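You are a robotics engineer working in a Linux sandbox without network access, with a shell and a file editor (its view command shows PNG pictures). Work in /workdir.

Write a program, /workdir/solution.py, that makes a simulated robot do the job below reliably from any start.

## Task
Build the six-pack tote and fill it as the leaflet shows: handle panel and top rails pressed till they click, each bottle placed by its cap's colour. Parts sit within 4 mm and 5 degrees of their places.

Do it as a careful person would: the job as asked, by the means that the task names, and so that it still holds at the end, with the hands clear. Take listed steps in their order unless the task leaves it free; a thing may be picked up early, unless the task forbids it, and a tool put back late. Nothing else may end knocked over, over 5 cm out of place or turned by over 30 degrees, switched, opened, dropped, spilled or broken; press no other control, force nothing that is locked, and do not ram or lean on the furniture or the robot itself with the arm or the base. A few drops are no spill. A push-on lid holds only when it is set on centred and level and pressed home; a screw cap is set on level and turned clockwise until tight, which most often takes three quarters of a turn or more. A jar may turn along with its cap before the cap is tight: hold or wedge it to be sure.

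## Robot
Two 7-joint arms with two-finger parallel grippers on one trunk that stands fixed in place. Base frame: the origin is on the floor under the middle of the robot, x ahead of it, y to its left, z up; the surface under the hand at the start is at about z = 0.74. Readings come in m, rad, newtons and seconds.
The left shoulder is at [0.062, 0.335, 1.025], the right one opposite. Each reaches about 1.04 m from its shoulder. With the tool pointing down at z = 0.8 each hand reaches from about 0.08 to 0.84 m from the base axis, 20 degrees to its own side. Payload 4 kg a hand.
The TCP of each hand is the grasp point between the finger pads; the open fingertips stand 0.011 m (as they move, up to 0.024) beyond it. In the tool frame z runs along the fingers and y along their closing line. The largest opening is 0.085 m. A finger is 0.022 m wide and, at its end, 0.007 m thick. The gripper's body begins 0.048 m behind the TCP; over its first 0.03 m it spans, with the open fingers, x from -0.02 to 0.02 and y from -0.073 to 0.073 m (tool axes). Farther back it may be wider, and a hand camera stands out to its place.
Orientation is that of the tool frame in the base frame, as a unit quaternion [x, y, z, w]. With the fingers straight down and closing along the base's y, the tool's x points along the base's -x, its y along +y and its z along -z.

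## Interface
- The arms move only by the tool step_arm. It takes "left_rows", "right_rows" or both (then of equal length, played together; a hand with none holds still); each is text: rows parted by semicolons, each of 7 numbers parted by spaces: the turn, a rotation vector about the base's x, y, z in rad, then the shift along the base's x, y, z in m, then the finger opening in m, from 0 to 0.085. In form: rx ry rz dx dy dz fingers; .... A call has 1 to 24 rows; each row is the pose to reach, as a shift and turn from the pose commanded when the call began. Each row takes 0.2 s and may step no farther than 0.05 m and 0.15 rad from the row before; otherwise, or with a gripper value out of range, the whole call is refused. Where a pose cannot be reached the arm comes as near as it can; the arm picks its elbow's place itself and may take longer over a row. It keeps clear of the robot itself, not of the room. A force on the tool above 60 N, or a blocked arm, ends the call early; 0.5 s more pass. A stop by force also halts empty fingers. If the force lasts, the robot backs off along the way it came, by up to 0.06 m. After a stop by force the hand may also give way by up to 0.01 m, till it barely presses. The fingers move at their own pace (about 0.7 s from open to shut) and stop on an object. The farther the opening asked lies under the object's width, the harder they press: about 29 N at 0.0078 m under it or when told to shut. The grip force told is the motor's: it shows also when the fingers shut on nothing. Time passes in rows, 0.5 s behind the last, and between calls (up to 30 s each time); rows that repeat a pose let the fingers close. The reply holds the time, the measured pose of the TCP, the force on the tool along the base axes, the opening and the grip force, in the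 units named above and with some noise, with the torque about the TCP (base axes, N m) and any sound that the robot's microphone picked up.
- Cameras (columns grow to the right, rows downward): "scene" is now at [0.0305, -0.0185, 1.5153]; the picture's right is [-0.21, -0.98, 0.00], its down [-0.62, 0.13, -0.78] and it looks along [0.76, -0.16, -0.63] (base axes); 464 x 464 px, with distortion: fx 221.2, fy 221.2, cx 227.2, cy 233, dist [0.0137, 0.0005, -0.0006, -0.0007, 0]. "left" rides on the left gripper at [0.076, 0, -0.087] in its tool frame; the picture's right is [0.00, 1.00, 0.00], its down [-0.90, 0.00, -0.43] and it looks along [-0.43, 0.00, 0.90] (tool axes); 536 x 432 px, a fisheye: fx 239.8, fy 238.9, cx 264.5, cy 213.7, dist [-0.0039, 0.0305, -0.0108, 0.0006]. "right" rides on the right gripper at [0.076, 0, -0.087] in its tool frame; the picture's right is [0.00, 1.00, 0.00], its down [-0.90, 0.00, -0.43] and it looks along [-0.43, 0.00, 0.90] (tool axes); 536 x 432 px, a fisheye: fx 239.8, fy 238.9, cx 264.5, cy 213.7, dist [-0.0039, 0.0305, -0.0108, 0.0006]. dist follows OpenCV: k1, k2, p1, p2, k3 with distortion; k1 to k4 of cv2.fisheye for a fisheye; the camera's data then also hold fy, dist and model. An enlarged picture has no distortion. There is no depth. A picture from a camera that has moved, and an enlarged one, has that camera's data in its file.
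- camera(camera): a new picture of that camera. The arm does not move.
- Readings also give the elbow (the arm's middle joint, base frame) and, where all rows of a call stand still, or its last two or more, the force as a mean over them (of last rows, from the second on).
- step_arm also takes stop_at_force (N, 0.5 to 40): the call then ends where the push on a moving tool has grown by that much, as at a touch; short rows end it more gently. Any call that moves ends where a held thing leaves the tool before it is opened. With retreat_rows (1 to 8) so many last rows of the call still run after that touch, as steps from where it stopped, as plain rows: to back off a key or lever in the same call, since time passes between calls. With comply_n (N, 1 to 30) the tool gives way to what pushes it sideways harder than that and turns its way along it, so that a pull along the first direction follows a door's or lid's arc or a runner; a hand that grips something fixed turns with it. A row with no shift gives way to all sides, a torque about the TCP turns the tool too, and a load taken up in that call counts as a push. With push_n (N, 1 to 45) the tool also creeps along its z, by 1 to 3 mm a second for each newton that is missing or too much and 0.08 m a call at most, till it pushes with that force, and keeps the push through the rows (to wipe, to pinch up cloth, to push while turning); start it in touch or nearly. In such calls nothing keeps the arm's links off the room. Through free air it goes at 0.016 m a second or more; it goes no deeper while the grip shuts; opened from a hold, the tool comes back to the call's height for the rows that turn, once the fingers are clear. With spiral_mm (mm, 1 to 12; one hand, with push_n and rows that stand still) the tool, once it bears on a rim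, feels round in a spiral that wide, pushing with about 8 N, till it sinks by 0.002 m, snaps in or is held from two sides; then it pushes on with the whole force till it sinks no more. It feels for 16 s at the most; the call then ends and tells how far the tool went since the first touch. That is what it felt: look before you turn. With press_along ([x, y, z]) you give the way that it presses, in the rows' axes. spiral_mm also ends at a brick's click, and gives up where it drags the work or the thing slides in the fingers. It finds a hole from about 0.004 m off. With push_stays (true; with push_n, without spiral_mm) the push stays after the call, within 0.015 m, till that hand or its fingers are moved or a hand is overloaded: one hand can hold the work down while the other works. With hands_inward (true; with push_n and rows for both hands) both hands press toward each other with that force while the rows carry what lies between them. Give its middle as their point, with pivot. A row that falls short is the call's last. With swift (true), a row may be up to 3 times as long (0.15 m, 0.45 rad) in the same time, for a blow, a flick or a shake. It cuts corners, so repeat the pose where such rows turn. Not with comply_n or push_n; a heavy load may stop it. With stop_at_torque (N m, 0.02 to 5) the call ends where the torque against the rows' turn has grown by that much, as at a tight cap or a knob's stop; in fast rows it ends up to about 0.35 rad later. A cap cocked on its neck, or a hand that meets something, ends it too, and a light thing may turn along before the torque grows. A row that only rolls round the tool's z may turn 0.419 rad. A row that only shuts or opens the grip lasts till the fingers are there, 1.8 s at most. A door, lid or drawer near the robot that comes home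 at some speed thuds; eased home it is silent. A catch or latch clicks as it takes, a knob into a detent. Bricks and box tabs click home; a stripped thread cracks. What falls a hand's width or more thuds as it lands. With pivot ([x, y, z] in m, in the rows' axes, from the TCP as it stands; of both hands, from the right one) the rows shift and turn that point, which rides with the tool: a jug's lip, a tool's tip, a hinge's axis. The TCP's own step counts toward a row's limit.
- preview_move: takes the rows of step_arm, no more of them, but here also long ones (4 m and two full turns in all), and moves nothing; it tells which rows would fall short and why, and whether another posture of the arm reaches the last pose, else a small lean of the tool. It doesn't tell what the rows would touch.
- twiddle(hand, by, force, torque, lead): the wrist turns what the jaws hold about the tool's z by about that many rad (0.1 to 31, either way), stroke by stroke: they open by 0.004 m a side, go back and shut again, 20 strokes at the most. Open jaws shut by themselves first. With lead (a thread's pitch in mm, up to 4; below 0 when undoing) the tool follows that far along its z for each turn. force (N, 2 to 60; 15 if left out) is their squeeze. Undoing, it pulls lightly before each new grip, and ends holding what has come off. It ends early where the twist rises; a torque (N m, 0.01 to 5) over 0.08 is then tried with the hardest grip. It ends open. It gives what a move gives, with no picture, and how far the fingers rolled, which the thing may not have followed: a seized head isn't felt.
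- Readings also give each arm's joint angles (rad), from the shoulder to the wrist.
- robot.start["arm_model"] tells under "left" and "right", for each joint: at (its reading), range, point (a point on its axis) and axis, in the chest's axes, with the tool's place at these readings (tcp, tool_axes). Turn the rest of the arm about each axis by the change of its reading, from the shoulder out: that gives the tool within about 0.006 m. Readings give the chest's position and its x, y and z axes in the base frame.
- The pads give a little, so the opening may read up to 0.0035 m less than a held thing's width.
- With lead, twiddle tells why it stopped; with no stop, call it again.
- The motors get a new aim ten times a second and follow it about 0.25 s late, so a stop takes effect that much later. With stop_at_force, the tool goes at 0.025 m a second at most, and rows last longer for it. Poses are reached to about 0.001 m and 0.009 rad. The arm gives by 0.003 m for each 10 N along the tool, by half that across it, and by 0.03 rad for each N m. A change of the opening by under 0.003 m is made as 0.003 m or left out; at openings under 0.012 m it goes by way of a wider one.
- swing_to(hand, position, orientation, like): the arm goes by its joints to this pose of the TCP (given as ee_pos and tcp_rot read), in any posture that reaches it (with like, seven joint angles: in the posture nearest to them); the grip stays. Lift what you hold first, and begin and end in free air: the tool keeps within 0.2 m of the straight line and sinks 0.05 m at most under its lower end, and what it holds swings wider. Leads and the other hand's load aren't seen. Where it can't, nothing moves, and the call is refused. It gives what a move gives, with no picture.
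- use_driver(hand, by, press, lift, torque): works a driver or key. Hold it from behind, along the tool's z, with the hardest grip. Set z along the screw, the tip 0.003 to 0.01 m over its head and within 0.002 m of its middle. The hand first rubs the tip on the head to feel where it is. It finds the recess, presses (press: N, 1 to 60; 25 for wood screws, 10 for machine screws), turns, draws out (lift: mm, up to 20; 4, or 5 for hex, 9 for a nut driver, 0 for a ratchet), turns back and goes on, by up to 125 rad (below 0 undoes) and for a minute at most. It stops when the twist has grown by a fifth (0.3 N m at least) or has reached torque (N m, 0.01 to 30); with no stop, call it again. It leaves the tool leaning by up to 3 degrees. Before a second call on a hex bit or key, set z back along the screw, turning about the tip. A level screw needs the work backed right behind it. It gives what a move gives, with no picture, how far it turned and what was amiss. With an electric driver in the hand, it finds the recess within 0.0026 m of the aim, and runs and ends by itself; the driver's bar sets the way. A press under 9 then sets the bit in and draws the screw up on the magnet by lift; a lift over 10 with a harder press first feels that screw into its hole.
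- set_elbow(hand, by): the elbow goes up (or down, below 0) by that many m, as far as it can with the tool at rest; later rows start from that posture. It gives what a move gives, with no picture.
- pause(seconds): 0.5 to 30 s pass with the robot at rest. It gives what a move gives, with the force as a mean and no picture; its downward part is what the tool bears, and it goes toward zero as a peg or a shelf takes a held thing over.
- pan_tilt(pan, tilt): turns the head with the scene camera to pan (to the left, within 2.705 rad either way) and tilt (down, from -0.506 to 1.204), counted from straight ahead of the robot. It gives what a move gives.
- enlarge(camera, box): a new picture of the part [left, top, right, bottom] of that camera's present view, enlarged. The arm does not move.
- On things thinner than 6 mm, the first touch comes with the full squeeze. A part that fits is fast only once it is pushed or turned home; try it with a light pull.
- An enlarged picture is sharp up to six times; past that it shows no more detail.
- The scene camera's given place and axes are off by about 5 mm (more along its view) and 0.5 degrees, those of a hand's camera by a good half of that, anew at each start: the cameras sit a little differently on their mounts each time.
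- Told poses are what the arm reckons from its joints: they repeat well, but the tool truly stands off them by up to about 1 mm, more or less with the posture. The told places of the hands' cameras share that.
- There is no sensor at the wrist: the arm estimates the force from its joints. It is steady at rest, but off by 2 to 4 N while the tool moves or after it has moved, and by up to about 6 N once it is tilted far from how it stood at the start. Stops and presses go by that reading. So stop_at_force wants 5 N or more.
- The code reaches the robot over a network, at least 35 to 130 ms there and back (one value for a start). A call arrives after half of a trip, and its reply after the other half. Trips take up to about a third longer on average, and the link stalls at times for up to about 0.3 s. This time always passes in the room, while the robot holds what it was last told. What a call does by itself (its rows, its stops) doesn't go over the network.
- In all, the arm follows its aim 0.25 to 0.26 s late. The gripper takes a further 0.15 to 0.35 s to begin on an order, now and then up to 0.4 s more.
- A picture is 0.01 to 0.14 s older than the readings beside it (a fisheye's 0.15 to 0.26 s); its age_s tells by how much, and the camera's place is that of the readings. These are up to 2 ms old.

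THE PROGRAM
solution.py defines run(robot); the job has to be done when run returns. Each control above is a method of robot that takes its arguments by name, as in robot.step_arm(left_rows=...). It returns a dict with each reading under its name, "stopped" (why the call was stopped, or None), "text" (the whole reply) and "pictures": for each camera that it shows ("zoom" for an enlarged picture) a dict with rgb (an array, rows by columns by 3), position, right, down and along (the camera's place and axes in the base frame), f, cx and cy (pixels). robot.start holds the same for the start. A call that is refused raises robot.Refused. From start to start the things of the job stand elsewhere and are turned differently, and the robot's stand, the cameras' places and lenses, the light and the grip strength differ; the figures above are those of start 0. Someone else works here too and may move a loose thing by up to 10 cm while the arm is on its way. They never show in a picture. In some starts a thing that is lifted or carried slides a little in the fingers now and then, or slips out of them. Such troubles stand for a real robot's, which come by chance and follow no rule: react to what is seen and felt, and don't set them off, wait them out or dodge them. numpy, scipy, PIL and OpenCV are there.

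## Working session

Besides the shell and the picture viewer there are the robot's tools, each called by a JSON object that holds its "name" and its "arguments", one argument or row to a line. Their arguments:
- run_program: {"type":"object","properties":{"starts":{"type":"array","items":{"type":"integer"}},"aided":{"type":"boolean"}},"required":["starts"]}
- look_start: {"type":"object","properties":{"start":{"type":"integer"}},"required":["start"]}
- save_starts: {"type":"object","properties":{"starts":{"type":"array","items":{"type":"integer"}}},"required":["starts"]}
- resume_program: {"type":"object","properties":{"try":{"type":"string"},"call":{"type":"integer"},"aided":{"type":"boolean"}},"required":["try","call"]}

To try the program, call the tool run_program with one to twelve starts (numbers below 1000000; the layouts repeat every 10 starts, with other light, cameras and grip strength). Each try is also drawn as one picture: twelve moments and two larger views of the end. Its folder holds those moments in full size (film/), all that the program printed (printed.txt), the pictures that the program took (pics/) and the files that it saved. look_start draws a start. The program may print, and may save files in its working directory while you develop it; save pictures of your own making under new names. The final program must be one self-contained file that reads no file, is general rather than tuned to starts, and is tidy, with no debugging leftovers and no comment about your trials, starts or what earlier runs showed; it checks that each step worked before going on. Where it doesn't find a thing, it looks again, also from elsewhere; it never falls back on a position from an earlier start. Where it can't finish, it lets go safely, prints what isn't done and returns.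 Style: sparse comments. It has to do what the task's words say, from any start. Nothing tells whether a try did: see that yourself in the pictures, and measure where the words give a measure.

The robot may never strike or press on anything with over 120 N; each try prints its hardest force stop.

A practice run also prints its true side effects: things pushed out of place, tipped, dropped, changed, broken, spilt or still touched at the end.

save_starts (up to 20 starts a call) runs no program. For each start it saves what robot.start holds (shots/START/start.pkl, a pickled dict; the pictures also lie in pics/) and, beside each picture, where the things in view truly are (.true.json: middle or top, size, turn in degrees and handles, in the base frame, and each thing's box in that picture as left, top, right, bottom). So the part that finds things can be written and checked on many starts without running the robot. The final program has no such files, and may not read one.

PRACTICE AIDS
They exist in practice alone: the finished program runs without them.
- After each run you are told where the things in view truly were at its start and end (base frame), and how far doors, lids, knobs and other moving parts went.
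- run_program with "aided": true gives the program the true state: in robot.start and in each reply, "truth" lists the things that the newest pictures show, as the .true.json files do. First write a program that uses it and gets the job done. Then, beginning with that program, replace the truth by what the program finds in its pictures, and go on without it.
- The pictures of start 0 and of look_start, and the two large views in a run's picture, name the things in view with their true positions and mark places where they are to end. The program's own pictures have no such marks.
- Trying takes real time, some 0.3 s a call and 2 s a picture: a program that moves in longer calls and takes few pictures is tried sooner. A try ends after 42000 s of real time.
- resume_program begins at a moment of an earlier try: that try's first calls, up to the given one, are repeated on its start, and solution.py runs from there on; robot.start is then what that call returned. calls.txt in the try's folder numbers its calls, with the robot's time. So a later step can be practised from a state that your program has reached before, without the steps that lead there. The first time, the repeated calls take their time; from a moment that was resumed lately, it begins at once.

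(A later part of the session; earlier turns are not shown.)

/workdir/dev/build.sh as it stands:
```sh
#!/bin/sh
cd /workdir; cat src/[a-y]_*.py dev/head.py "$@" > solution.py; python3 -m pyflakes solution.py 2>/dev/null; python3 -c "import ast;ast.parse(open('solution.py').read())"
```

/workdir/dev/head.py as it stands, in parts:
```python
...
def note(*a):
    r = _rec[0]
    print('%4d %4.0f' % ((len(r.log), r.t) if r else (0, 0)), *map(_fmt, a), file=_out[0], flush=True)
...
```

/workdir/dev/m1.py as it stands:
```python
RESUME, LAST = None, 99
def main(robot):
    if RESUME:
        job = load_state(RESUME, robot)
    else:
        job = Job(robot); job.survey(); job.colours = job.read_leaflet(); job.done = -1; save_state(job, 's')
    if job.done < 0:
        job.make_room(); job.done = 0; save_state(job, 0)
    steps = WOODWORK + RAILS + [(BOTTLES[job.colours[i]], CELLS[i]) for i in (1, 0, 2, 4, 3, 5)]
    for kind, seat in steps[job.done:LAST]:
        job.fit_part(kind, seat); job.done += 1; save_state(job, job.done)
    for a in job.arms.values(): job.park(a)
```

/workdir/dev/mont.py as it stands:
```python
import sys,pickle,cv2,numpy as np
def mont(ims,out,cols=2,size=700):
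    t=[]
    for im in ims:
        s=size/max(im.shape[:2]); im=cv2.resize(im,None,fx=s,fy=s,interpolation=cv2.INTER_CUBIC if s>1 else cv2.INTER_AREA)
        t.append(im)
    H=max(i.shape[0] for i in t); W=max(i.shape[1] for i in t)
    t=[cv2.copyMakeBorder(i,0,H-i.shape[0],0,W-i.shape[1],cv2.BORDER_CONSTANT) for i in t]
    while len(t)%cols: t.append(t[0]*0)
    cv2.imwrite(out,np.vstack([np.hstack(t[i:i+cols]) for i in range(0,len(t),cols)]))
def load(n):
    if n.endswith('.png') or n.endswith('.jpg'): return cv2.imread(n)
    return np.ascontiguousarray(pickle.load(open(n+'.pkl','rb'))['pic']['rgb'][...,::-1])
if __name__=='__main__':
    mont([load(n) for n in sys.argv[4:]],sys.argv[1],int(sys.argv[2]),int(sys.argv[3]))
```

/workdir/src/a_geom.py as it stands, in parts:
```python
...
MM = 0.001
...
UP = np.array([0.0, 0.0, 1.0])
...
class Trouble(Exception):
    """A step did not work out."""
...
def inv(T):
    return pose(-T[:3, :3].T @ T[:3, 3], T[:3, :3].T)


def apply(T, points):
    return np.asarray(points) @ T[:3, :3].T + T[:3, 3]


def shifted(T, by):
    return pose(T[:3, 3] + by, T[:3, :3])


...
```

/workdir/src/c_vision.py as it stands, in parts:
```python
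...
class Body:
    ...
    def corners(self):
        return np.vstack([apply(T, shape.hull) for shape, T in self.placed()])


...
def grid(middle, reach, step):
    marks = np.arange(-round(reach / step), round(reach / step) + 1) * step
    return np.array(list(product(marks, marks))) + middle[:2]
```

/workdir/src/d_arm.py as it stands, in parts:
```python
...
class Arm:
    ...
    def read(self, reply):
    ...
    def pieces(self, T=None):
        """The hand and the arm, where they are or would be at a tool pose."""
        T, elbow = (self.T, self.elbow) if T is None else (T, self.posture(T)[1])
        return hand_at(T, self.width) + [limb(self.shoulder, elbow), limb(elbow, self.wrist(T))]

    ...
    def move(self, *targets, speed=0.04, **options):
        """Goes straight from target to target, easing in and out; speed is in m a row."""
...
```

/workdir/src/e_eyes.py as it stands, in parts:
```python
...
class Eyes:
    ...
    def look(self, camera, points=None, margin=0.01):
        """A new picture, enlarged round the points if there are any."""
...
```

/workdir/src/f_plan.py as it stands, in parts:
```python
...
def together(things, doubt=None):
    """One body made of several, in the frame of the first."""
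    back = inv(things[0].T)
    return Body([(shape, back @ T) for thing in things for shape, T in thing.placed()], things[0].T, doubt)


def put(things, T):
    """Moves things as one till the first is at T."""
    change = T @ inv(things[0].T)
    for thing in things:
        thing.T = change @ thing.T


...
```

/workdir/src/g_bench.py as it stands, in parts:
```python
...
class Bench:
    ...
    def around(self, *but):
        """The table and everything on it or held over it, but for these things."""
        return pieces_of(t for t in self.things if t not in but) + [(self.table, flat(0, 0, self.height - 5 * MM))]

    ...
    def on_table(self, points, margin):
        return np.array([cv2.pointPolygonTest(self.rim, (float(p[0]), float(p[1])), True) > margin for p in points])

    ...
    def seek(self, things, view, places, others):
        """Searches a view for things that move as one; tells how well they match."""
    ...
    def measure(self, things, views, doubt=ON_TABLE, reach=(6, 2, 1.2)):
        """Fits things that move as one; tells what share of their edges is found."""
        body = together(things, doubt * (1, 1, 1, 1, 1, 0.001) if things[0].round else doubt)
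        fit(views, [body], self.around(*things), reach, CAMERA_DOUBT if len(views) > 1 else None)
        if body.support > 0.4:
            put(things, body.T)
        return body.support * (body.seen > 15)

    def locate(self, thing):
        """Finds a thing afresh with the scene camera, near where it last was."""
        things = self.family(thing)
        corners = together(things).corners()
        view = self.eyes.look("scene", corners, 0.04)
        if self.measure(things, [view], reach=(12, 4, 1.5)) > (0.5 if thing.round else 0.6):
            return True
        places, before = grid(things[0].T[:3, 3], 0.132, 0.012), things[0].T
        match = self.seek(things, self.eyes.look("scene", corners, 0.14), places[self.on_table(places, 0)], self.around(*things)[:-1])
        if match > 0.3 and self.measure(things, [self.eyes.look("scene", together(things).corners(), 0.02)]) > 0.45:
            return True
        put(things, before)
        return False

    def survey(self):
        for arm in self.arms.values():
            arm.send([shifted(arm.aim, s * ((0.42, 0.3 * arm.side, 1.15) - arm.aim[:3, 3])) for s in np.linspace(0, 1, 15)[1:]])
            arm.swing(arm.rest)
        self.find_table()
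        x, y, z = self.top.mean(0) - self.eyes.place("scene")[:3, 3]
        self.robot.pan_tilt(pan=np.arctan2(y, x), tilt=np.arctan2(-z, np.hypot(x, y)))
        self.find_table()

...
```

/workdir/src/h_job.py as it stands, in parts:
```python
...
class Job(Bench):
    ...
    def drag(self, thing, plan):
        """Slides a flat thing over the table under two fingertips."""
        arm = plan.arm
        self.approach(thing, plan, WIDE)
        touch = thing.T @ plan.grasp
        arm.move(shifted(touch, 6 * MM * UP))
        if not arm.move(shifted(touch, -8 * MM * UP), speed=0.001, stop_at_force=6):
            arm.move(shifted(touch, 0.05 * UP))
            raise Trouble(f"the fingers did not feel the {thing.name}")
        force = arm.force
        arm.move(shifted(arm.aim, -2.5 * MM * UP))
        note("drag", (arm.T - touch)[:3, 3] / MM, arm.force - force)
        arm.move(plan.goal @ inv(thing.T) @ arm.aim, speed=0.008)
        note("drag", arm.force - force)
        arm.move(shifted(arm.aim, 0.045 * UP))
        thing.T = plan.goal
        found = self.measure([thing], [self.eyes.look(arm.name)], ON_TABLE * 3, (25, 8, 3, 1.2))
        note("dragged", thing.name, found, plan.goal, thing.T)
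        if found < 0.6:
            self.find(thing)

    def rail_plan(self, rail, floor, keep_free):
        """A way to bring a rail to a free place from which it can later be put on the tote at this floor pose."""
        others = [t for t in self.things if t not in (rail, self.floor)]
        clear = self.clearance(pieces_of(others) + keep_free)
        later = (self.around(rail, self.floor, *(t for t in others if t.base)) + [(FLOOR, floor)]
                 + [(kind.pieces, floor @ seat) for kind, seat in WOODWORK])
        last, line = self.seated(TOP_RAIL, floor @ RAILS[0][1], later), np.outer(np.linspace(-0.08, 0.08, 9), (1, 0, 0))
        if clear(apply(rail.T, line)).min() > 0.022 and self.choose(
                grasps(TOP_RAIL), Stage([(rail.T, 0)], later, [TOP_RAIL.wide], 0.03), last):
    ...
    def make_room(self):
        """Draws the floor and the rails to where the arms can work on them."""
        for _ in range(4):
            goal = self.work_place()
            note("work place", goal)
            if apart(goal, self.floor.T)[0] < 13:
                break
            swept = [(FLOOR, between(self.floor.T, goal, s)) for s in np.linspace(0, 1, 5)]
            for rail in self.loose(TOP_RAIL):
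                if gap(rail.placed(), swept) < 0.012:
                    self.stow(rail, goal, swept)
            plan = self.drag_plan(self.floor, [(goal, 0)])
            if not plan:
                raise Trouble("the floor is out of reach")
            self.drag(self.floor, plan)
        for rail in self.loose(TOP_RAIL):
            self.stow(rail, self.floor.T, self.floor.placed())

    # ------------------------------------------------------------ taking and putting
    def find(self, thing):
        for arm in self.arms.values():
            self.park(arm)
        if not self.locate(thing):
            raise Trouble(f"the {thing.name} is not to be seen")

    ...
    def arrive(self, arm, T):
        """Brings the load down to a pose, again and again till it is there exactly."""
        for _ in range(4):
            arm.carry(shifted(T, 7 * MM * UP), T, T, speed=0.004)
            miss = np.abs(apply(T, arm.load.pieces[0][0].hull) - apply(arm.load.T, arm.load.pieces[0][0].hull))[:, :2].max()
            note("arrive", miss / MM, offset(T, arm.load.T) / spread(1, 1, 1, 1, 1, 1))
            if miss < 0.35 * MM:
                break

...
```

```bash
cd /workdir; cat runs/012_start3/notes.txt | cut -c1-220 | grep -v went | tail -n +22 | head -90
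```

```text
  47   79 STATE s
  47   79 work place [624.3 -134.3 756.0|0.00 0.00 -0.09]
  47   79 stow True right [570.0 -140.3 740.2|0.00 -0.00 74.77] [570.0 -396.3 740.2|0.00 0.00 74.77] [0.0 0.0 26.0|180.00 0.00 0.00]
  51   90 approach top rail 0.77 0.77 [ 0.54  1.26 -0.22  0.    0.   -0.14]
  54   95 took 18.00 38.30 [ 0.12  0.19 -0.31  0.34  0.12 -0.26]
  65  112 approach floor 1.00 1.00 [-0.65  0.06 -0.07  0.01  0.01 -0.01]
  67  117 STOP step_arm stopped in row 14 (right hand): the force on the tool changed by as much as was asked; the commanded pose now 
  68  118 drag [ 0.28  0.97 -0.18] [-1.3 -0.4  3. ]
  69  121 drag [ 2.2 -0.8  1.9]
  71  122 dragged floor 0.61 [624.3 -134.3 756.0|0.00 0.00 -0.09] [639.9 -144.3 755.7|-0.07 0.07 -1.14]
  71  122 work place [623.9 -128.3 755.7|0.00 0.00 -1.14]
  75  125 approach floor 0.58 0.58 [ 2.72 -0.09  0.24  0.03 -0.01  0.  ]
  77  129 STOP step_arm stopped in row 10 (right hand): the force on the tool changed by as much as was asked; the commanded pose now 
  78  130 drag [ 0.02 -0.14 -0.18] [-1.6 -0.6  4.4]
  79  131 drag [ 2.3 -1.7  5.9]
  81  132 dragged floor 0.60 [623.9 -128.3 755.7|0.00 0.00 -1.14] [625.9 -144.3 755.3|-0.09 0.06 -1.13]
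  81  132 work place [617.9 -144.3 755.3|0.00 0.00 -1.13]
  81  132 STATE 0
  81  132 PLAN end panel left 0.03 [656.1 132.3 846.0|-179.93 -0.02 -11.56] [628.1 -36.2 843.2|-179.91 -0.06 178.87]
  87  145 approach end panel 0.88 0.85 [ 0.25 -1.46  0.04  0.27 -0.12 -0.08]
  90  150 took 12.10 38.60 [-0.27 -0.69 -0.57 -0.1  -0.05 -0.39]
  95  163 watch 27.25 [480.3 -7.5 831.7|180.00 -50.00 -20.00]
  99  169 sight 0.47 403 0.82 164 [ 0.8   0.21  0.07 -0.   -0.   -0.1 ] [-0.49  0.05 -1.97  0.03  0.33  0.34]
 100  171 arrive 0.73 [ 0.7   0.07 -0.35 -0.31 -0.12  0.03]
 101  172 arrive 0.44 [ 0.3   0.37  0.25  0.26 -0.11  0.03]
 102  174 arrive 1.10 [-0.99 -0.88 -0.05 -0.2   0.46  0.03]
 103  176 arrive 0.42 [ 0.02  0.04  0.15 -0.2  -0.    0.03]
 106  176 sight 0.51 645 0.83 258 [-0.21  0.23  0.1   0.   -0.01  0.15] [-0.18 -0.09 -0.13  0.04  0.02  0.07]
 107  178 arrive 0.60 [ 0.28  0.48 -0.18  0.31 -0.09 -0.05]
 108  179 arrive 0.74 [ 0.2  -0.62  0.12 -0.27 -0.1  -0.05]
 109  181 arrive 0.59 [ 0.46  0.49  0.02  0.31 -0.21 -0.05]
 110  182 arrive 0.42 [-0.11 -0.13 -0.18 -0.27 -0.1  -0.05]
 111  184 STOP step_arm stopped in row 5 (left hand): the force on the tool changed by as much as was asked; the commanded pose now li
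 111  184 down stopped in row 5 (left hand): the force on the tool changed by as much as was asked; the commanded pose now lies on the row's line, as far along as the tool got [-0.44 -0.09  9.72  0.19  0.25 -0.05] [ 0.1 
 114  184 sight 0.44 397 0.83 156 [ 0.1  -0.47  0.04 -0.   -0.    0.07] [-0.44 -0.11  0.59 -0.25 -0.68  0.16]
 114  184 seat 1.19 10.90
 118  185 sight 0.47 405 0.82 162 [ 2.1   0.3   0.05 -0.   -0.   -0.52] [-0.12 -0.01  0.27  0.07  0.25 -0.04]
 119  187 arrive 0.66 [-0.35 -0.27 -0.51 -0.46 -0.08  0.07]
 120  189 arrive 0.78 [ 0.73  0.16  0.58  0.11 -0.19  0.07]
 121  190 arrive 0.55 [-0.49  0.33  0.29  0.11  0.27  0.07]
 122  192 arrive 1.23 [ 0.55 -0.65 -0.52  0.11 -0.19 -0.27]
 125  192 sight 0.50 541 0.83 283 [-1.    0.41  0.14  0.01  0.01  0.16] [-0.17 -0.04 -0.52 -0.02  0.05 -0.17]
 126  194 arrive 1.07 [-0.02  0.62 -0.1   0.11 -0.13  0.32]
 127  195 arrive 1.02 [-0.9  -0.61 -0.28 -0.35  0.43 -0.14]
 128  197 arrive 0.52 [ 0.29  0.33  1.    0.11 -0.13 -0.14]
 129  199 arrive 0.62 [ 0.19  0.43 -0.4   0.11 -0.13 -0.14]
 130  200 STOP step_arm stopped in row 5 (left hand): the force on the tool changed by as much as was asked; the commanded pose now li
 130  200 down stopped in row 5 (left hand): the force on the tool changed by as much as was asked; the commanded pose now lies on the row's line, as far along as the tool got [-0.2   0.25  9.5  -0.   -0.13  0.21] [-0.3 
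 133  200 sight 0.47 399 0.77 151 [-0.79 -0.74  0.04 -0.   -0.01  0.47] [-0.13 -0.07  0.6  -0.01 -0.9   0.24]
 133  200 seat 2.61 11.55
 137  202 sight 0.46 407 0.80 162 [ 1.24  0.42  0.01  0.   -0.   -0.49] [ 0.54 -0.02  0.21  0.06  0.25 -0.02]
 138  204 arrive 0.45 [-0.24 -0.29  0.58 -0.07  0.01  0.11]
 139  205 arrive 0.59 [ 0.55 -0.07 -0.22 -0.07  0.01  0.11]
 140  207 arrive 0.67 [-0.65 -0.2  -0.12 -0.07  0.01  0.11]
 141  208 arrive 0.68 [ 0.05 -0.19 -0.52 -0.08  0.01 -0.34]
 144  208 sight 0.49 539 0.86 283 [ 0.13  0.18  0.09  0.   -0.    0.39] [-0.37  0.06 -4.84  0.06 -0.3  -0.17]
 145  211 arrive 0.94 [-0.91  0.35  0.84 -0.02  0.17  0.01]
 146  212 arrive 0.41 [ 0.09 -0.03 -0.66 -0.02  0.17  0.01]
 147  214 arrive 0.50 [ 0.45 -0.42  0.64 -0.13 -0.29  0.01]
 148  216 arrive 0.61 [-0.31  0.51 -0.45  0.44  0.17  0.  ]
 149  217 STOP step_arm stopped in row 5 (left hand): the force on the tool changed by as much as was asked; the commanded pose now li
 149  217 down stopped in row 5 (left hand): the force on the tool changed by as much as was asked; the commanded pose now lies on the row's line, as far along as the tool got [-1.1  -0.43  9.55 -0.13  0.17  0.01] [-0.1 
 152  217 sight 0.47 404 0.81 159 [-0.15 -0.53 -0.    0.   -0.   -0.03] [ 0.31  0.02  0.81 -0.09 -0.43  0.12]
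 152  217 seat 1.33 10.75
 156  219 sight 0.46 406 0.79 162 [-0.73  0.3   0.03  0.   -0.   -0.45] [-0.47 -0.01 -0.1   0.11  0.14 -0.04]
 157  221 arrive 0.31 [-0.07  0.16  0.32 -0.   -0.13  0.1 ]
 160  221 sight 0.50 634 0.82 249 [-0.56  0.12  0.04  0.   -0.01  0.47] [ 0.28  0.01 -0.25  0.04 -0.03 -0.1 ]
 161  223 arrive 0.56 [ 0.5   0.19  0.13  0.05 -0.27 -0.02]
 162  225 arrive 0.28 [ 0.02  0.09  0.03  0.05 -0.16 -0.02]
 163  226 STOP step_arm stopped in row 5 (left hand): the force on the tool changed by as much as was asked; the commanded pose now li
 163  226 down stopped in row 5 (left hand): the force on the tool changed by as much as was asked; the commanded pose now lies on the row's line, as far along as the tool got [-0.04 -0.1   9.83  0.04  0.19 -0.02] [ 0.4 
 166  226 sight 0.46 403 0.80 155 [ 0.58 -0.37  0.02  0.   -0.01  0.18] [-0.13  0.01  0.39 -0.22 -0.7   0.12]
 166  226 seat 1.63 10.96
 170  228 sight 0.46 410 0.78 164 [-0.32  0.03 -0.01  0.   -0.   -0.33] [-0.06 -0.22 -0.01  0.13  0.15 -0.08]
 171  229 arrive 1.03 [ 0.43 -0.88 -0.6  -0.39 -0.15  0.06]
 172  231 arrive 0.58 [-0.25  0.16  0.1   0.06  0.2  -0.29]
 173  232 arrive 0.48 [ 0.01 -0.04  0.29  0.07 -0.26  0.17]
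 174  234 arrive 0.81 [-0.73 -0.04  0.1   0.06  0.32  0.17]
 177  234 sight 0.51 664 0.83 280 [-0.73  0.41 -0.   -0.   -0.01  0.25] [-0.02  0.11  0.05  0.08 -0.09 -0.01]
 178  236 arrive 0.80 [ 0.75 -0.39  0.05 -0.31 -0.24 -0.09]
 179  238 arrive 0.69 [-0.12  0.55  0.15  0.15  0.1  -0.1 ]
 180  239 arrive 0.55 [-0.21 -0.15  0.15  0.15  0.1  -0.1 ]
 181  241 arrive 0.55 [ 0.27  0.09 -0.35 -0.19 -0.01 -0.09]
 182  242 STOP step_arm stopped in row 5 (left hand): the force on the tool changed by as much as was asked; the commanded pose now li
 182  242 down stopped in row 5 (left hand): the force on the tool changed by as much as was asked; the commanded pose now lies on the row's line, as far along as the tool got [-1.12 -0.42 10.05 -0.19 -0.01 -0.09] [0.7 0
 185  242 sight 0.46 406 0.80 155 [ 0.26 -0.44  0.01  0.   -0.   -0.18] [-0.   -0.08  0.34 -0.11 -0.64  0.13]
 185  242 seat 1.57 11.34
 185  242 Traceback (most recent call last):
  File "solution.py", line 1670, in run
    try: main(rec)
```

```bash
cd /workdir; cat > /tmp/f.py <<'E'
import pickle,sys,numpy as np
np.set_printoptions(precision=1,suppress=True,linewidth=200)
d=pickle.load(open(sys.argv[1]+'/log.pkl','rb'))
for i,(n,kw,r) in enumerate(d['log']):
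    if int(sys.argv[2])<=i+1<=int(sys.argv[3]) and n=='step_arm':
        h='left' if 'left_rows' in kw else 'right'
        rows=kw[h+'_rows'].split(';')
        print(i+1,h[0],len(rows),(np.array(rows[-1].split(),float)[3:6]*1000),'p',np.array(r[h+'_ee_pos'])*1000,'F',np.array(r[h+'_ft_force']),'w %.1f'%(r[h+'_gripper_width']*1000),{k:v for k,v in kw.items() if 'rows' not in k},(r['stopped'] or '')[:20])
E
python3 /tmp/f.py runs/012_start1 63 70; python3 /tmp/f.py runs/012_start3 64 80; tail -12 runs/012_start1/calls.txt | cut -c1-150; python3 dev/mont.py /tmp/m.png 2 640 runs/012_start1/film/07_121s.png runs/012_start3/film/0[5-6]*.png runs/012_start3/film/11*.png
```

```text
63 r 18 [ 328.7  436.5 -336.3] p [ 728.4 -163.4  814.3] F [-0.4  0.5 -0.9] w 85.3 {} 
66 r 1 [ -0.7  -0.4 -39. ] p [ 728.7 -164.6  775.9] F [ 0.  -0.4 -1.6] w 85.3 {} 
67 r 15 [  0.   0. -14.] p [ 728.3 -164.3  768.6] F [-0.9  0.   1.1] w 85.3 {'stop_at_force': 6} stopped in row 11 (r
68 r 1 [ 0.   0.  -2.5] p [ 728.5 -164.2  768.5] F [-2.3 -0.5  4.4] w 85.3 {} 
69 r 14 [-95.3  16.4   0. ] p [ 633.8 -147.7  767.3] F [1.6 0.7 4.5] w 85.3 {} 
70 r 2 [ 0.  0. 45.] p [ 633.  -148.   810.4] F [-0.9 -0.2  0.4] w 85.3 {} 
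66 r 1 [ -0.7   0.1 -39.1] p [ 729.5 -149.4  775.8] F [ 0.2 -0.5 -0.5] w 85.3 {} 
67 r 15 [  0.   0. -14.] p [ 728.8 -149.4  768.5] F [-1.1  0.2 -0.2] w 85.3 {'stop_at_force': 6} stopped in row 14 (r
68 r 1 [ 0.   0.  -2.5] p [ 728.9 -149.3  768.5] F [-2.4 -0.2  2.8] w 85.3 {} 
69 r 14 [-95.4  15.9   0.1] p [ 634.6 -133.2  768. ] F [ 1.1 -0.6  1.7] w 85.6 {} 
70 r 2 [ 0.  0. 45.] p [ 633.  -133.7  810.8] F [ 0.5  0.6 -1.4] w 85.3 {} 
72 r 2 [0. 0. 0.] p [ 633.  -133.8  809.9] F [ 0.1  0.2 -0.7] w 85.3 {} 
73 r 1 [ 15.4 -11.1   2.4] p [ 648.4 -145.6  811.4] F [ 0.1 -0.2 -1.1] w 85.3 {} 
76 r 1 [  2.7  -0.1 -38.8] p [ 651.1 -145.1  773.3] F [ 0.8  0.3 -2.1] w 85.3 {} 
77 r 15 [  0.   0. -14.] p [ 651.5 -144.8  768.6] F [-0.6 -0.2 -1. ] w 85.3 {'stop_at_force': 6} stopped in row 10 (r
78 r 1 [ 0.   0.  -2.5] p [ 651.6 -144.8  768.5] F [-2.2 -0.8  3.4] w 85.3 {} 
79 r 5 [-18.7  16.1  -0.2] p [ 635.1 -130.8  768.4] F [ 1.7 -1.9  4.9] w 85.6 {} 
80 r 2 [ 0.  0. 45.] p [ 632.7 -128.8  810.8] F [ 0.1 -0.9 -2.1] w 85.3 {} 
124 201.6 s enlarge
125 202.5 s step_arm
126 205.4 s step_arm
127 206.3 s step_arm
128 209.3 s step_arm
129 212.1 s step_arm
130 213.1 s step_arm
131 213.2 s camera
132 217.5 s step_arm
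133 217.6 s enlarge
134 217.8 s enlarge
135 218.3 s enlarge
```

View /tmp/m.png

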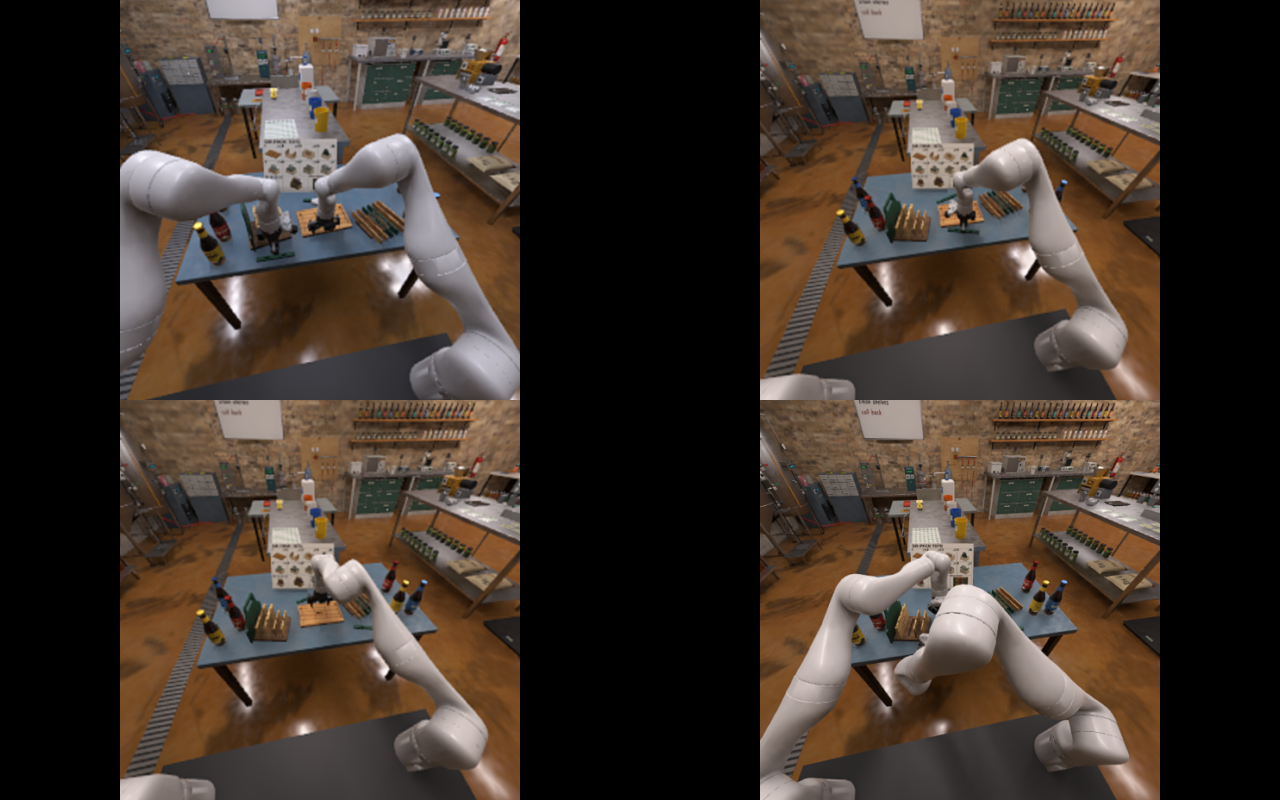

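```bash
cd /workdir; python3 - <<'E'
import re
p='src/h_job.py'; s=open(p).read()
a=s.index('        force = arm.force\n        arm.move(shifted(arm.aim, -2.5'); b=s.index('    def rail_plan')
s=s[:a]+'''        arm.move(*[arm.aim] * 4, plan.goal @ inv(thing.T) @ arm.aim, speed=0.008, push_n=16, press_along=[0, 0, -1])
        note("drag", arm.force)
        arm.move(shifted(arm.aim, 0.045 * UP), speed=0.015)
        thing.T = plan.goal
        self.find(thing)
        note("dragged", thing.name, plan.goal, thing.T)

'''+s[b:]
s=s.replace('''            self.drag(self.floor, plan)
        for rail''','''            self.drag(self.floor, plan)
        else:
            raise Trouble("the floor does not slide")
        for rail''')
s=s.replace('''            miss = np.abs(apply(T, arm.load.pieces[0][0].hull) - apply(arm.load.T, arm.load.pieces[0][0].hull))[:, :2].max()
''','''            miss = np.abs(apply(T, foot) - apply(arm.load.T, foot))[:, :2].max()
''').replace('''there exactly."""
''','''there exactly."""
        foot = arm.load.pieces[0][0].hull
        foot = foot[foot[:, 2] < foot[:, 2].min() + MM]
''')
open(p,'w').write(s)
p='src/g_bench.py'; s=open(p).read()
a=s.index('        if self.measure(things, [view], reach=(12, 4, 1.5))'); b=s.index('    def survey')
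s=s[:a]+'''        before = things[0].T
        best = self.measure(things, [view], reach=(12, 4, 1.5)), things[0].T
        if best[0] < 0.8:
            places = grid(before[:3, 3], 0.132, 0.012)
            view = self.eyes.look("scene", corners, 0.14)
            if self.seek(things, view, places[self.on_table(places, 0)], self.around(*things)[:-1]) > 0.3:
                support = self.measure(things, [self.eyes.look("scene", together(things).corners(), 0.02)])
                best = max(best, (support, things[0].T), key=lambda pair: pair[0])
        note("located", things[0].name, best[0], best[1])
        put(things, best[1] if best[0] > 0.45 else before)
        return best[0] > 0.45

'''+s[b:]
open(p,'w').write(s)
E
dev/build.sh dev/m1.py
```

```text
(no output)
```

{"name": "run_program", "arguments": {
  "starts": [1,3]
}}

```text
start 1: the program ran to its end; ended at 157 s after 95 calls; force stops 0; side effects: none; picture: runs/013_start1/film.png
truly, at the start (base frame, m): tote floor middle [0.719, -0.164, 0.748], turned -85.0 degrees; end panel middle [0.69, 0.112, 0.806], turned -78.0 degrees; cross divider middle [0.705, 0.038, 0.787], turned 12.0 degrees; end panel middle [0.682, 0.149, 0.806], turned -78.0 degrees; cross divider middle [0.697, 0.075, 0.787], turned 12.0 degrees; plain slat middle [0.622, -0.354, 0.762], turned 20.0 degrees; plain slat middle [0.634, -0.386, 0.762], turned 20.0 degrees; name slat middle [0.646, -0.418, 0.762], turned 20.0 degrees; name slat middle [0.657, -0.45, 0.762], turned 20.0 degrees; plain slat middle [0.669, -0.482, 0.762], turned 20.0 degrees; plain slat middle [0.681, -0.514, 0.762], turned 20.0 degrees; yellow-capped bottle middle [0.569, 0.32, 0.853], turned -101.0 degrees; red-capped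 bottle middle [0.689, 0.312, 0.853], turned -66.0 degrees; blue-capped bottle middle [0.895, 0.358, 0.853], turned 170.0 degrees; yellow-capped bottle middle [0.664, -0.604, 0.853], turned 84.0 degrees; red-capped bottle middle [0.862, -0.667, 0.853], turned 110.0 degrees
truly, at the end (base frame, m): tote floor middle [0.652, -0.158, 0.748], turned -85.0 degrees; end panel middle [0.69, 0.112, 0.806], turned -78.0 degrees; cross divider middle [0.705, 0.038, 0.787], turned 12.0 degrees; end panel middle [0.682, 0.149, 0.806], turned -78.0 degrees; cross divider middle [0.697, 0.075, 0.787], turned 12.0 degrees; plain slat middle [0.622, -0.354, 0.762], turned 20.0 degrees; plain slat middle [0.634, -0.386, 0.762], turned 20.0 degrees; name slat middle [0.646, -0.418, 0.762], turned 20.0 degrees; name slat middle [0.657, -0.45, 0.762], turned 20.0 degrees; plain slat middle [0.669, -0.482, 0.762], turned 20.0 degrees; plain slat middle [0.681, -0.514, 0.762], turned 20.0 degrees; yellow-capped bottle middle [0.569, 0.32, 0.853], turned -101.0 degrees; red-capped bottle middle [0.689, 0.312, 0.853], turned -66.0 degrees; blue-capped bottle middle [0.895, 0.358, 0.853], turned 170.0 degrees; yellow-capped bottle middle [0.664, -0.604, 0.853], turned 84.0 degrees; red-capped bottle middle [0.862, -0.667, 0.853], turned 110.0 degrees
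st)
    ~~~~~~~~~~~^^^^^^^^^^^^^^^
  File "solution.py", line 1079, in travel
    raise Trouble(f"the {arm.name} arm did not arrive: {stopped}")
<run_path>.Trouble: the right arm did not arrive: None

start 3: the program ran to its end; ended at 182 s after 122 calls; force stops 0; side effects: none; picture: runs/013_start3/film.png
truly, at the start (base frame, m): tote floor middle [0.72, -0.15, 0.748], turned -90.0 degrees; end panel middle [0.656, 0.132, 0.806], turned -102.0 degrees; cross divider middle [0.641, 0.058, 0.787], turned -12.0 degrees; end panel middle [0.664, 0.17, 0.806], turned -102.0 degrees; cross divider middle [0.648, 0.095, 0.787], turned -12.0 degrees; plain slat middle [0.736, -0.332, 0.762], turned 17.0 degrees; plain slat middle [0.747, -0.365, 0.762], turned 17.0 degrees; name slat middle [0.757, -0.397, 0.762], turned 17.0 degrees; name slat middle [0.767, -0.429, 0.762], turned 17.0 degrees; plain slat middle [0.777, -0.462, 0.762], turned 17.0 degrees; plain slat middle [0.787, -0.494, 0.762], turned 17.0 degrees; yellow-capped bottle middle [0.615, 0.392, 0.853], turned -91.0 degrees; red-capped bottle middle [0.695, 0.297, 0.853], turned -102.0 degrees; blue-capped bottle middle [0.864, 0.395, 0.853], turned 6.0 degrees; yellow-capped bottle middle [0.663, -0.592, 0.853], turned 15.0 degrees; red-capped bottle middle [0.862, -0.641, 0.853], turned -166.0 degrees
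truly, at the end (base frame, m): tote floor middle [0.65, -0.145, 0.748], turned -90.0 degrees; end panel middle [0.656, 0.132, 0.806], turned -102.0 degrees; cross divider middle [0.641, 0.058, 0.787], turned -12.0 degrees; end panel middle [0.664, 0.17, 0.806], turned -102.0 degrees; cross divider middle [0.648, 0.095, 0.787], turned -12.0 degrees; plain slat middle [0.736, -0.332, 0.762], turned 17.0 degrees; plain slat middle [0.747, -0.365, 0.762], turned 17.0 degrees; name slat middle [0.757, -0.397, 0.762], turned 17.0 degrees; name slat middle [0.767, -0.429, 0.762], turned 17.0 degrees; plain slat middle [0.777, -0.462, 0.762], turned 17.0 degrees; plain slat middle [0.787, -0.494, 0.762], turned 17.0 degrees; yellow-capped bottle middle [0.615, 0.392, 0.853], turned -91.0 degrees; red-capped bottle middle [0.695, 0.297, 0.853], turned -102.0 degrees; blue-capped bottle middle [0.864, 0.395, 0.853], turned 6.0 degrees; yellow-capped bottle middle [0.663, -0.592, 0.853], turned 15.0 degrees; red-capped bottle middle [0.862, -0.641, 0.853], turned -166.0 degrees
e_room(); job.done = 0; save_state(job, 0)
    ~~~~~~~~~~~~~^^
  File "solution.py", line 1387, in make_room
    raise Trouble("the floor does not slide")
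<run_path>.Trouble: the floor does not slide
```

```bash
cd /workdir; for s in 1 3; do sed -n '/STATE s/,$p' runs/013_start$s/notes.txt | cut -c1-200 | grep -v "^  File\|^    [a-z~]" | head -50; done; python3 /tmp/f.py runs/013_start1 64 95
```

```text
  58   81 STATE s
  58   81 work place [623.8 -148.5 756.0|0.00 0.00 4.73]
  58   81 stow True left [571.4 -96.2 739.9|0.00 -0.01 -89.07] [539.4 79.8 740.0|0.00 0.00 -89.07] [8.0 0.0 26.0|180.00 0.00 0.00]
  60   95 went left 1 [571.5 -104.2 810.9|-180.00 -0.01 -89.07] [ 0.77  1.09  0.2   0.8  -0.18  1.26  0.93]
  62   95 approach top rail 0.72 0.72 [-0.19 -2.24 -0.12  0.   -0.    0.02]
  65  100 took 18.00 29.60 [-0.75 -1.06 -0.63  0.08 -0.09  0.3 ]
  67  104 went left 1 [539.5 72.5 791.6|-179.92 0.09 -89.37] [ 0.6   0.83  0.19  1.48 -0.18  0.85  1.21]
  73  116 went right 1 [728.7 -163.8 813.7|-179.99 -10.02 4.73] [ 0.3   1.    0.1   1.01 -0.07  0.97 -0.13]
  75  116 approach floor 1.00 1.00 [-0.39  0.71 -0.21 -0.   -0.02  0.04]
  77  120 STOP step_arm stopped in row 11 (right hand): the force on the tool changed by as much as was asked; the commanded pose now 
  78  124 drag [ 2.8  1.5 16.6]
  79  126 STOP step_arm stopped in row 4 (right hand): the held thing left the tool; the commanded pose is now the measured one
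  80  129 went left 3 [389.2 335.9 980.1|-179.96 -9.95 -27.20] [ 0.35  0.02  0.48  2.09 -0.14  0.9   0.68]
  81  132 went left 3 [400.0 600.0 1150.0|180.00 -20.00 35.00] [ 0.01  0.02  0.73  1.57 -0.06  1.21  0.12]
  82  133 went left 3 [400.0 600.0 1150.0|180.00 -20.00 35.00] [ 0.01  0.02  0.73  1.57 -0.05  1.21  0.11]
  83  137 went right 1 [400.0 -600.0 1150.0|180.00 -20.00 -35.00] [-0.2   0.02  0.52  1.57 -0.05  1.21  0.12]
  86  137 located floor 1.00 [652.3 -158.4 756.0|0.02 -0.01 5.12]
  86  137 dragged floor [623.8 -148.5 756.0|0.00 0.00 4.73] [652.3 -158.4 756.0|0.02 -0.01 5.12]
  86  137 work place [628.3 -150.4 756.0|0.00 0.00 5.12]
  88  144 went right 1 [661.2 -157.6 813.8|-179.98 -10.01 5.12] [ 0.36  0.85  0.12  1.34 -0.07  0.79 -0.15]
  90  144 approach floor 1.00 1.00 [-0.03  0.02 -0.23  0.01 -0.    0.  ]
  92  148 STOP step_arm stopped in row 14 (right hand): the force on the tool changed by as much as was asked; the commanded pose now 
  93  151 drag [ 8.1 -2.3 16. ]
  95  157 went right 1 [400.0 -600.0 1150.0|180.00 -20.00 -35.00] [-0.21  0.02  0.52  1.61 -0.06  1.2   0.13]
  95  157 Traceback (most recent call last):
         ~~~~^^^^^
<run_path>.Trouble: the right arm did not arrive: None

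  59   78 STATE s
  59   78 work place [624.5 -134.7 756.0|0.00 0.00 -0.04]
  59   78 stow True right [570.2 -140.8 740.2|0.01 -0.00 74.84] [570.2 -396.8 740.2|0.00 0.00 74.84] [0.0 0.0 26.0|180.00 0.00 0.00]
  61   91 went right 1 [570.2 -140.8 811.2|-179.99 -0.00 74.84] [ 0.53  0.81  0.31  1.46 -0.29  0.93  1.17]
  63   91 approach top rail 0.78 0.78 [ 0.45  1.   -0.01  0.    0.01 -0.11]
  66   96 took 18.00 38.90 [-0.1   0.43 -0.05  0.4   0.03  0.26]
  68  100 went right 1 [570.1 -396.9 791.3|-179.60 -0.03 74.59] [ 0.04  0.79  0.28  1.59 -0.28  0.81  1.66]
  74  111 went right 1 [729.4 -150.7 813.8|-179.97 -9.99 -0.04] [ 0.53  1.06  0.63  1.01 -0.59  1.05  0.03]
  77  112 approach floor 1.00 1.00 [-1.14  0.19  0.1  -0.    0.01  0.01]
  79  118 STOP step_arm stopped in row 13 (right hand): the force on the tool changed by as much as was asked; the commanded pose now 
  80  122 drag [ 2.7 -1.7 15.9]
  81  123 STOP step_arm stopped in row 4 (right hand): the held thing left the tool; the commanded pose is now the measured one
  82  127 went right 1 [400.0 -600.0 1150.0|180.00 -20.00 -35.00] [ 0.1   0.02  0.83  1.57 -0.07  1.21  0.13]
  85  127 located floor 1.00 [650.7 -145.3 755.9|0.02 0.01 -0.31]
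  85  127 dragged floor [624.5 -134.7 756.0|0.00 0.00 -0.04] [650.7 -145.3 755.9|0.02 0.01 -0.31]
  85  127 work place [618.7 -137.3 755.9|0.00 0.00 -0.31]
  87  134 went right 1 [659.7 -145.4 813.6|-179.98 -9.99 -0.31] [ 0.53  0.88  0.39  1.33 -0.34  0.82 -0.09]
  90  135 approach floor 1.00 1.00 [-0.84  0.22  0.14  0.    0.   -0.02]
  92  139 STOP step_arm stopped in row 10 (right hand): the force on the tool changed by as much as was asked; the commanded pose now 
  93  141 drag [10.2 -2.4 14.5]
  94  142 STOP step_arm stopped in row 3 (right hand): the held thing left the tool; the commanded pose is now the measured one
  95  146 went right 1 [400.0 -600.0 1150.0|180.00 -20.00 -35.00] [-0.06  0.02  0.67  1.56 -0.06  1.22  0.12]
  98  146 located floor 1.00 [650.6 -145.3 755.9|0.01 -0.02 -0.33]
  98  146 dragged floor [618.7 -137.3 755.9|0.00 0.00 -0.31] [650.6 -145.3 755.9|0.01 -0.02 -0.33]
  98  146 work place [618.6 -137.3 755.9|0.00 0.00 -0.33]
 100  152 went right 1 [659.6 -145.4 813.7|-179.99 -10.02 -0.33] [ 0.44  0.87  0.23  1.32 -0.17  0.81 -0.21]
 102  152 approach floor 1.00 1.00 [-0.88 -0.45  0.19  0.05  0.01  0.08]
 104  156 STOP step_arm stopped in row 11 (right hand): the force on the tool changed by as much as was asked; the commanded pose now 
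 105  159 drag [10.1 -2.9 14.4]
 106  160 STOP step_arm stopped in row 2 (right hand): the held thing left the tool; the commanded pose is now the measured one
 107  164 went right 1 [400.0 -600.0 1150.0|180.00 -20.00 -35.00] [-0.07  0.03  0.65  1.56 -0.06  1.22  0.12]
 110  164 located floor 1.00 [650.6 -145.4 755.9|0.02 -0.00 -0.31]
 110  164 dragged floor [618.6 -137.3 755.9|0.00 0.00 -0.33] [650.6 -145.4 755.9|0.02 -0.00 -0.31]
 110  164 work place [618.6 -145.4 755.9|0.00 0.00 -0.31]
 112  170 went right 1 [659.5 -145.4 813.6|-179.98 -10.00 -0.31] [ 0.44  0.87  0.22  1.32 -0.15  0.81 -0.22]
 114  170 approach floor 1.00 1.00 [-1.23 -0.13 -0.06  0.01  0.01 -0.02]
 116  174 STOP step_arm stopped in row 11 (right hand): the force on the tool changed by as much as was asked; the commanded pose now 
 117  176 drag [ 8.  -0.7 13.1]
 118  177 STOP step_arm stopped in row 4 (right hand): the held thing left the tool; the commanded pose is now the measured one
 119  181 went right 1 [400.0 -600.0 1150.0|180.00 -20.00 -35.00] [-0.08  0.02  0.64  1.57 -0.05  1.21  0.11]
 122  181 located floor 1.00 [650.7 -145.4 755.7|0.03 -0.01 -0.30]
 122  181 dragged floor [618.6 -145.4 755.9|0.00 0.00 -0.31] [650.7 -145.4 755.7|0.03 -0.01 -0.30]
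 122  181 Traceback (most recent call last):
         ~~~~^^^^^
<run_path>.Trouble: the floor does not slide

64 l 9 [  0.   0. -40.] p [ 570.  -103.4  765.9] F [-1.1  0.5  0.7] w 32.5 {'stop_at_force': 8} 
65 l 2 [0. 0. 0.] p [ 570.3 -103.3  766.4] F [-1.   0.7  1.5] w 18.0 {} 
66 l 5 [ 0.  0. 30.] p [ 570.5 -103.4  796.4] F [-0.6  0.2 -1.1] w 18.0 {} 
67 l 9 [-29.8 176.6  -4.1] p [540.5  73.2 792.1] F [-2.3  0.2  0.1] w 18.0 {} 
68 l 10 [ -1.   -0.7 -26.5] p [539.7  72.5 766.8] F [-2.2  0.4  4.2] w 18.0 {'stop_at_force': 6} 
69 l 2 [0. 0. 0.] p [539.8  72.5 765.8] F [-1.6  0.3  0.4] w 26.0 {} 
70 l 6 [ 0.  0. 45.] p [539.1  72.5 810.8] F [-0.8  1.6  1.4] w 26.0 {} 
72 r 2 [0. 0. 0.] p [ 399.5 -600.5 1150.3] F [ 0.2  0.3 -0.6] w 85.3 {} 
73 r 18 [ 328.7  436.2 -336.3] p [ 728.9 -163.6  814.1] F [ 0.3  1.8 -0.4] w 85.3 {} 
76 r 1 [ -0.5   0.7 -39.2] p [ 729.3 -162.7  777.7] F [ 0.1 -0.1 -0.2] w 85.3 {} 
77 r 15 [  0.   0. -14.] p [ 727.9 -163.3  768.4] F [-1.3 -1.1  0.8] w 85.3 {'stop_at_force': 6} stopped in row 11 (r
78 r 18 [-95.5  15.3   0.2] p [ 637.7 -145.3  766.5] F [ 2.8  1.5 16.6] w 87.1 {'push_n': 16, 'press_along': [0, 0, -1]} 
79 r 4 [ 0.  0. 45.] p [ 632.6 -148.1  797.4] F [-0.7  0.1 -0.7] w 85.3 {} stopped in row 4 (ri
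80 l 11 [-149.2  264.1  169.9] p [389.9 336.  979.6] F [-0.1 -1.   1.4] w 26.0 {} 
81 l 11 [ 10.8 264.1 169.9] p [ 400.7  600.2 1150.3] F [-1.2 -0.4  0. ] w 26.0 {} 
82 l 1 [0. 0. 0.] p [ 400.8  599.8 1150.1] F [-1.3 -0.6 -0.2] w 26.0 {} 
83 r 17 [-232.6 -451.9  352.6] p [ 399.4 -600.7 1150.1] F [-0.3  0.4 -1.9] w 85.3 {} 
87 r 2 [0. 0. 0.] p [ 399.8 -600.2 1149.9] F [-0.4  0.3 -1.9] w 85.3 {} 
88 r 17 [ 261.2  442.4 -336.2] p [ 661.3 -157.9  813.7] F [-1.8  0.   0.9] w 85.3 {} 
91 r 1 [ -0.    0.  -39.2] p [ 661.  -158.2  774.4] F [ 0.1 -1.4  0.8] w 85.3 {} 
92 r 15 [  0.   0. -14.] p [ 661.7 -158.3  768.4] F [-1.5  0.   1.8] w 85.3 {'stop_at_force': 6} stopped in row 14 (r
93 r 9 [-24.    8.    0.2] p [ 647.2 -151.8  768.3] F [ 8.1 -2.3 16. ] w 85.9 {'push_n': 16, 'press_along': [0, 0, -1]} 
94 r 4 [ 0.  0. 45.] p [ 637.9 -149.8  798.7] F [-0.7  0.3  0.1] w 85.3 {} 
95 r 17 [-247.2 -448.2  336.7] p [ 389.4 -597.9 1135.9] F [0.2 0.5 0.8] w 85.3 {} 
```

```bash
cd /workdir; ls runs/013_start3/pics/*.png | tail -22 | tr '\n' ' '; python3 /tmp/f.py runs/013_start3 78 120; f=$(ls runs/013_start3/pics/*right.png | tail -1); g=$(ls runs/013_start3/pics/*zoom.png | tail -2); python3 dev/mont.py /tmp/m.png 2 640 $f $g runs/013_start3/film/11*
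```

```text
runs/013_start3/pics/075_zoom.png runs/013_start3/pics/086_right.png runs/013_start3/pics/091_right.png runs/013_start3/pics/092_zoom.png runs/013_start3/pics/100_zoom.png runs/013_start3/pics/101_zoom.png runs/013_start3/pics/102_zoom.png runs/013_start3/pics/107_right.png runs/013_start3/pics/108_zoom.png runs/013_start3/pics/115_zoom.png runs/013_start3/pics/116_zoom.png runs/013_start3/pics/117_zoom.png runs/013_start3/pics/121_right.png runs/013_start3/pics/122_zoom.png runs/013_start3/pics/129_zoom.png runs/013_start3/pics/130_zoom.png runs/013_start3/pics/131_zoom.png runs/013_start3/pics/134_right.png runs/013_start3/pics/135_zoom.png runs/013_start3/pics/142_zoom.png runs/013_start3/pics/143_zoom.png runs/013_start3/pics/144_zoom.png 78 r 1 [ -1.1   0.2 -38.9] p [ 728.5 -149.7  775.6] F [ 0.6 -0.4 -1.1] w 85.3 {} 
79 r 15 [  0.   0. -14.] p [ 728.9 -149.5  768.6] F [ 0.8 -1.1 -0.3] w 85.3 {'stop_at_force': 6} stopped in row 13 (r
80 r 18 [-94.9  15.8  -0.1] p [ 640.7 -132.6  765.4] F [ 2.7 -1.7 15.9] w 87.1 {'push_n': 16, 'press_along': [0, 0, -1]} 
81 r 4 [ 0.  0. 45.] p [ 633.7 -133.8  794.7] F [-0.5  0.1 -0.6] w 85.3 {} stopped in row 4 (ri
82 r 17 [-233.7 -466.2  355.3] p [ 400.  -600.6 1149.9] F [ 0.6 -0.2 -0.9] w 85.3 {} 
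86 r 2 [0. 0. 0.] p [ 400.1 -600.1 1149.3] F [ 0.8 -1.  -0.6] w 85.3 {} 
87 r 17 [ 259.6  454.6 -336.4] p [ 659.  -146.1  812.5] F [ 0.6  0.5 -1. ] w 85.3 {} 
91 r 1 [ -0.8   0.2 -38.9] p [ 658.7 -145.4  773.5] F [-0.1  0.3 -0.3] w 85.3 {} 
92 r 15 [  0.   0. -14.] p [ 658.9 -145.5  768.6] F [0.6 0.1 1.1] w 85.3 {'stop_at_force': 6} stopped in row 10 (r
93 r 10 [-31.2   7.8  -0.1] p [ 638.1 -139.4  767.8] F [10.2 -2.4 14.5] w 86.8 {'push_n': 16, 'press_along': [0, 0, -1]} 
94 r 4 [ 0.  0. 45.] p [ 627.3 -138.   776.6] F [ 0.9 -0.1 -0.9] w 85.3 {} stopped in row 3 (ri
95 r 17 [-227.3 -462.   373.4] p [ 400.1 -600.1 1150.2] F [ 0.4  0.1 -1.9] w 85.3 {} 
99 r 2 [0. 0. 0.] p [ 400.2 -599.9 1150.1] F [ 0.3  0.2 -1.4] w 85.3 {} 
100 r 17 [ 259.6  454.6 -336.3] p [ 659.7 -145.5  813.8] F [ 0.   0.9 -0.4] w 85.3 {} 
103 r 1 [ -0.9  -0.4 -38.8] p [ 658.3 -146.2  774.6] F [-0.6 -1.2 -1.2] w 85.3 {} 
104 r 15 [  0.   0. -14.] p [ 658.7 -145.6  768.4] F [-0.9  0.1  0.7] w 85.3 {'stop_at_force': 6} stopped in row 11 (r
105 r 10 [-31.1   8.4  -0.2] p [ 639.  -138.8  767.6] F [10.1 -2.9 14.4] w 86.8 {'push_n': 16, 'press_along': [0, 0, -1]} 
106 r 4 [ 0.  0. 45.] p [ 627.  -137.6  772.6] F [-0.1 -1.  -1.1] w 85.3 {} stopped in row 2 (ri
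107 r 17 [-227.  -462.4  377.4] p [ 399.8 -601.  1149.8] F [ 1.3 -0.6 -0.6] w 85.3 {} 
111 r 2 [0. 0. 0.] p [ 399.9 -599.9 1149.6] F [ 1.5 -0.6 -0.9] w 85.3 {} 
112 r 17 [ 259.5  454.6 -336.4] p [ 659.5 -145.2  813.1] F [ 0.4 -0.5 -1.3] w 85.3 {} 
115 r 1 [ -1.2  -0.1 -39.1] p [ 658.3 -145.5  774.5] F [ 0.5 -0.1 -1.6] w 85.3 {} 
116 r 15 [  0.   0. -14.] p [ 658.6 -145.5  768.5] F [ 0.7 -0.1  0.1] w 85.3 {'stop_at_force': 6} stopped in row 11 (r
117 r 9 [-30.8   0.1   0.1] p [ 636.7 -145.   766.9] F [ 8.  -0.7 13.1] w 87.7 {'push_n': 16, 'press_along': [0, 0, -1]} 
118 r 4 [ 0.  0. 45.] p [ 627.1 -145.   794.2] F [ 0.3 -0.5 -1.8] w 85.3 {} stopped in row 4 (ri
119 r 17 [-227.1 -455.   355.8] p [ 399.9 -600.3 1149.7] F [ 0.7 -0.2 -0.9] w 85.3 {} 
```

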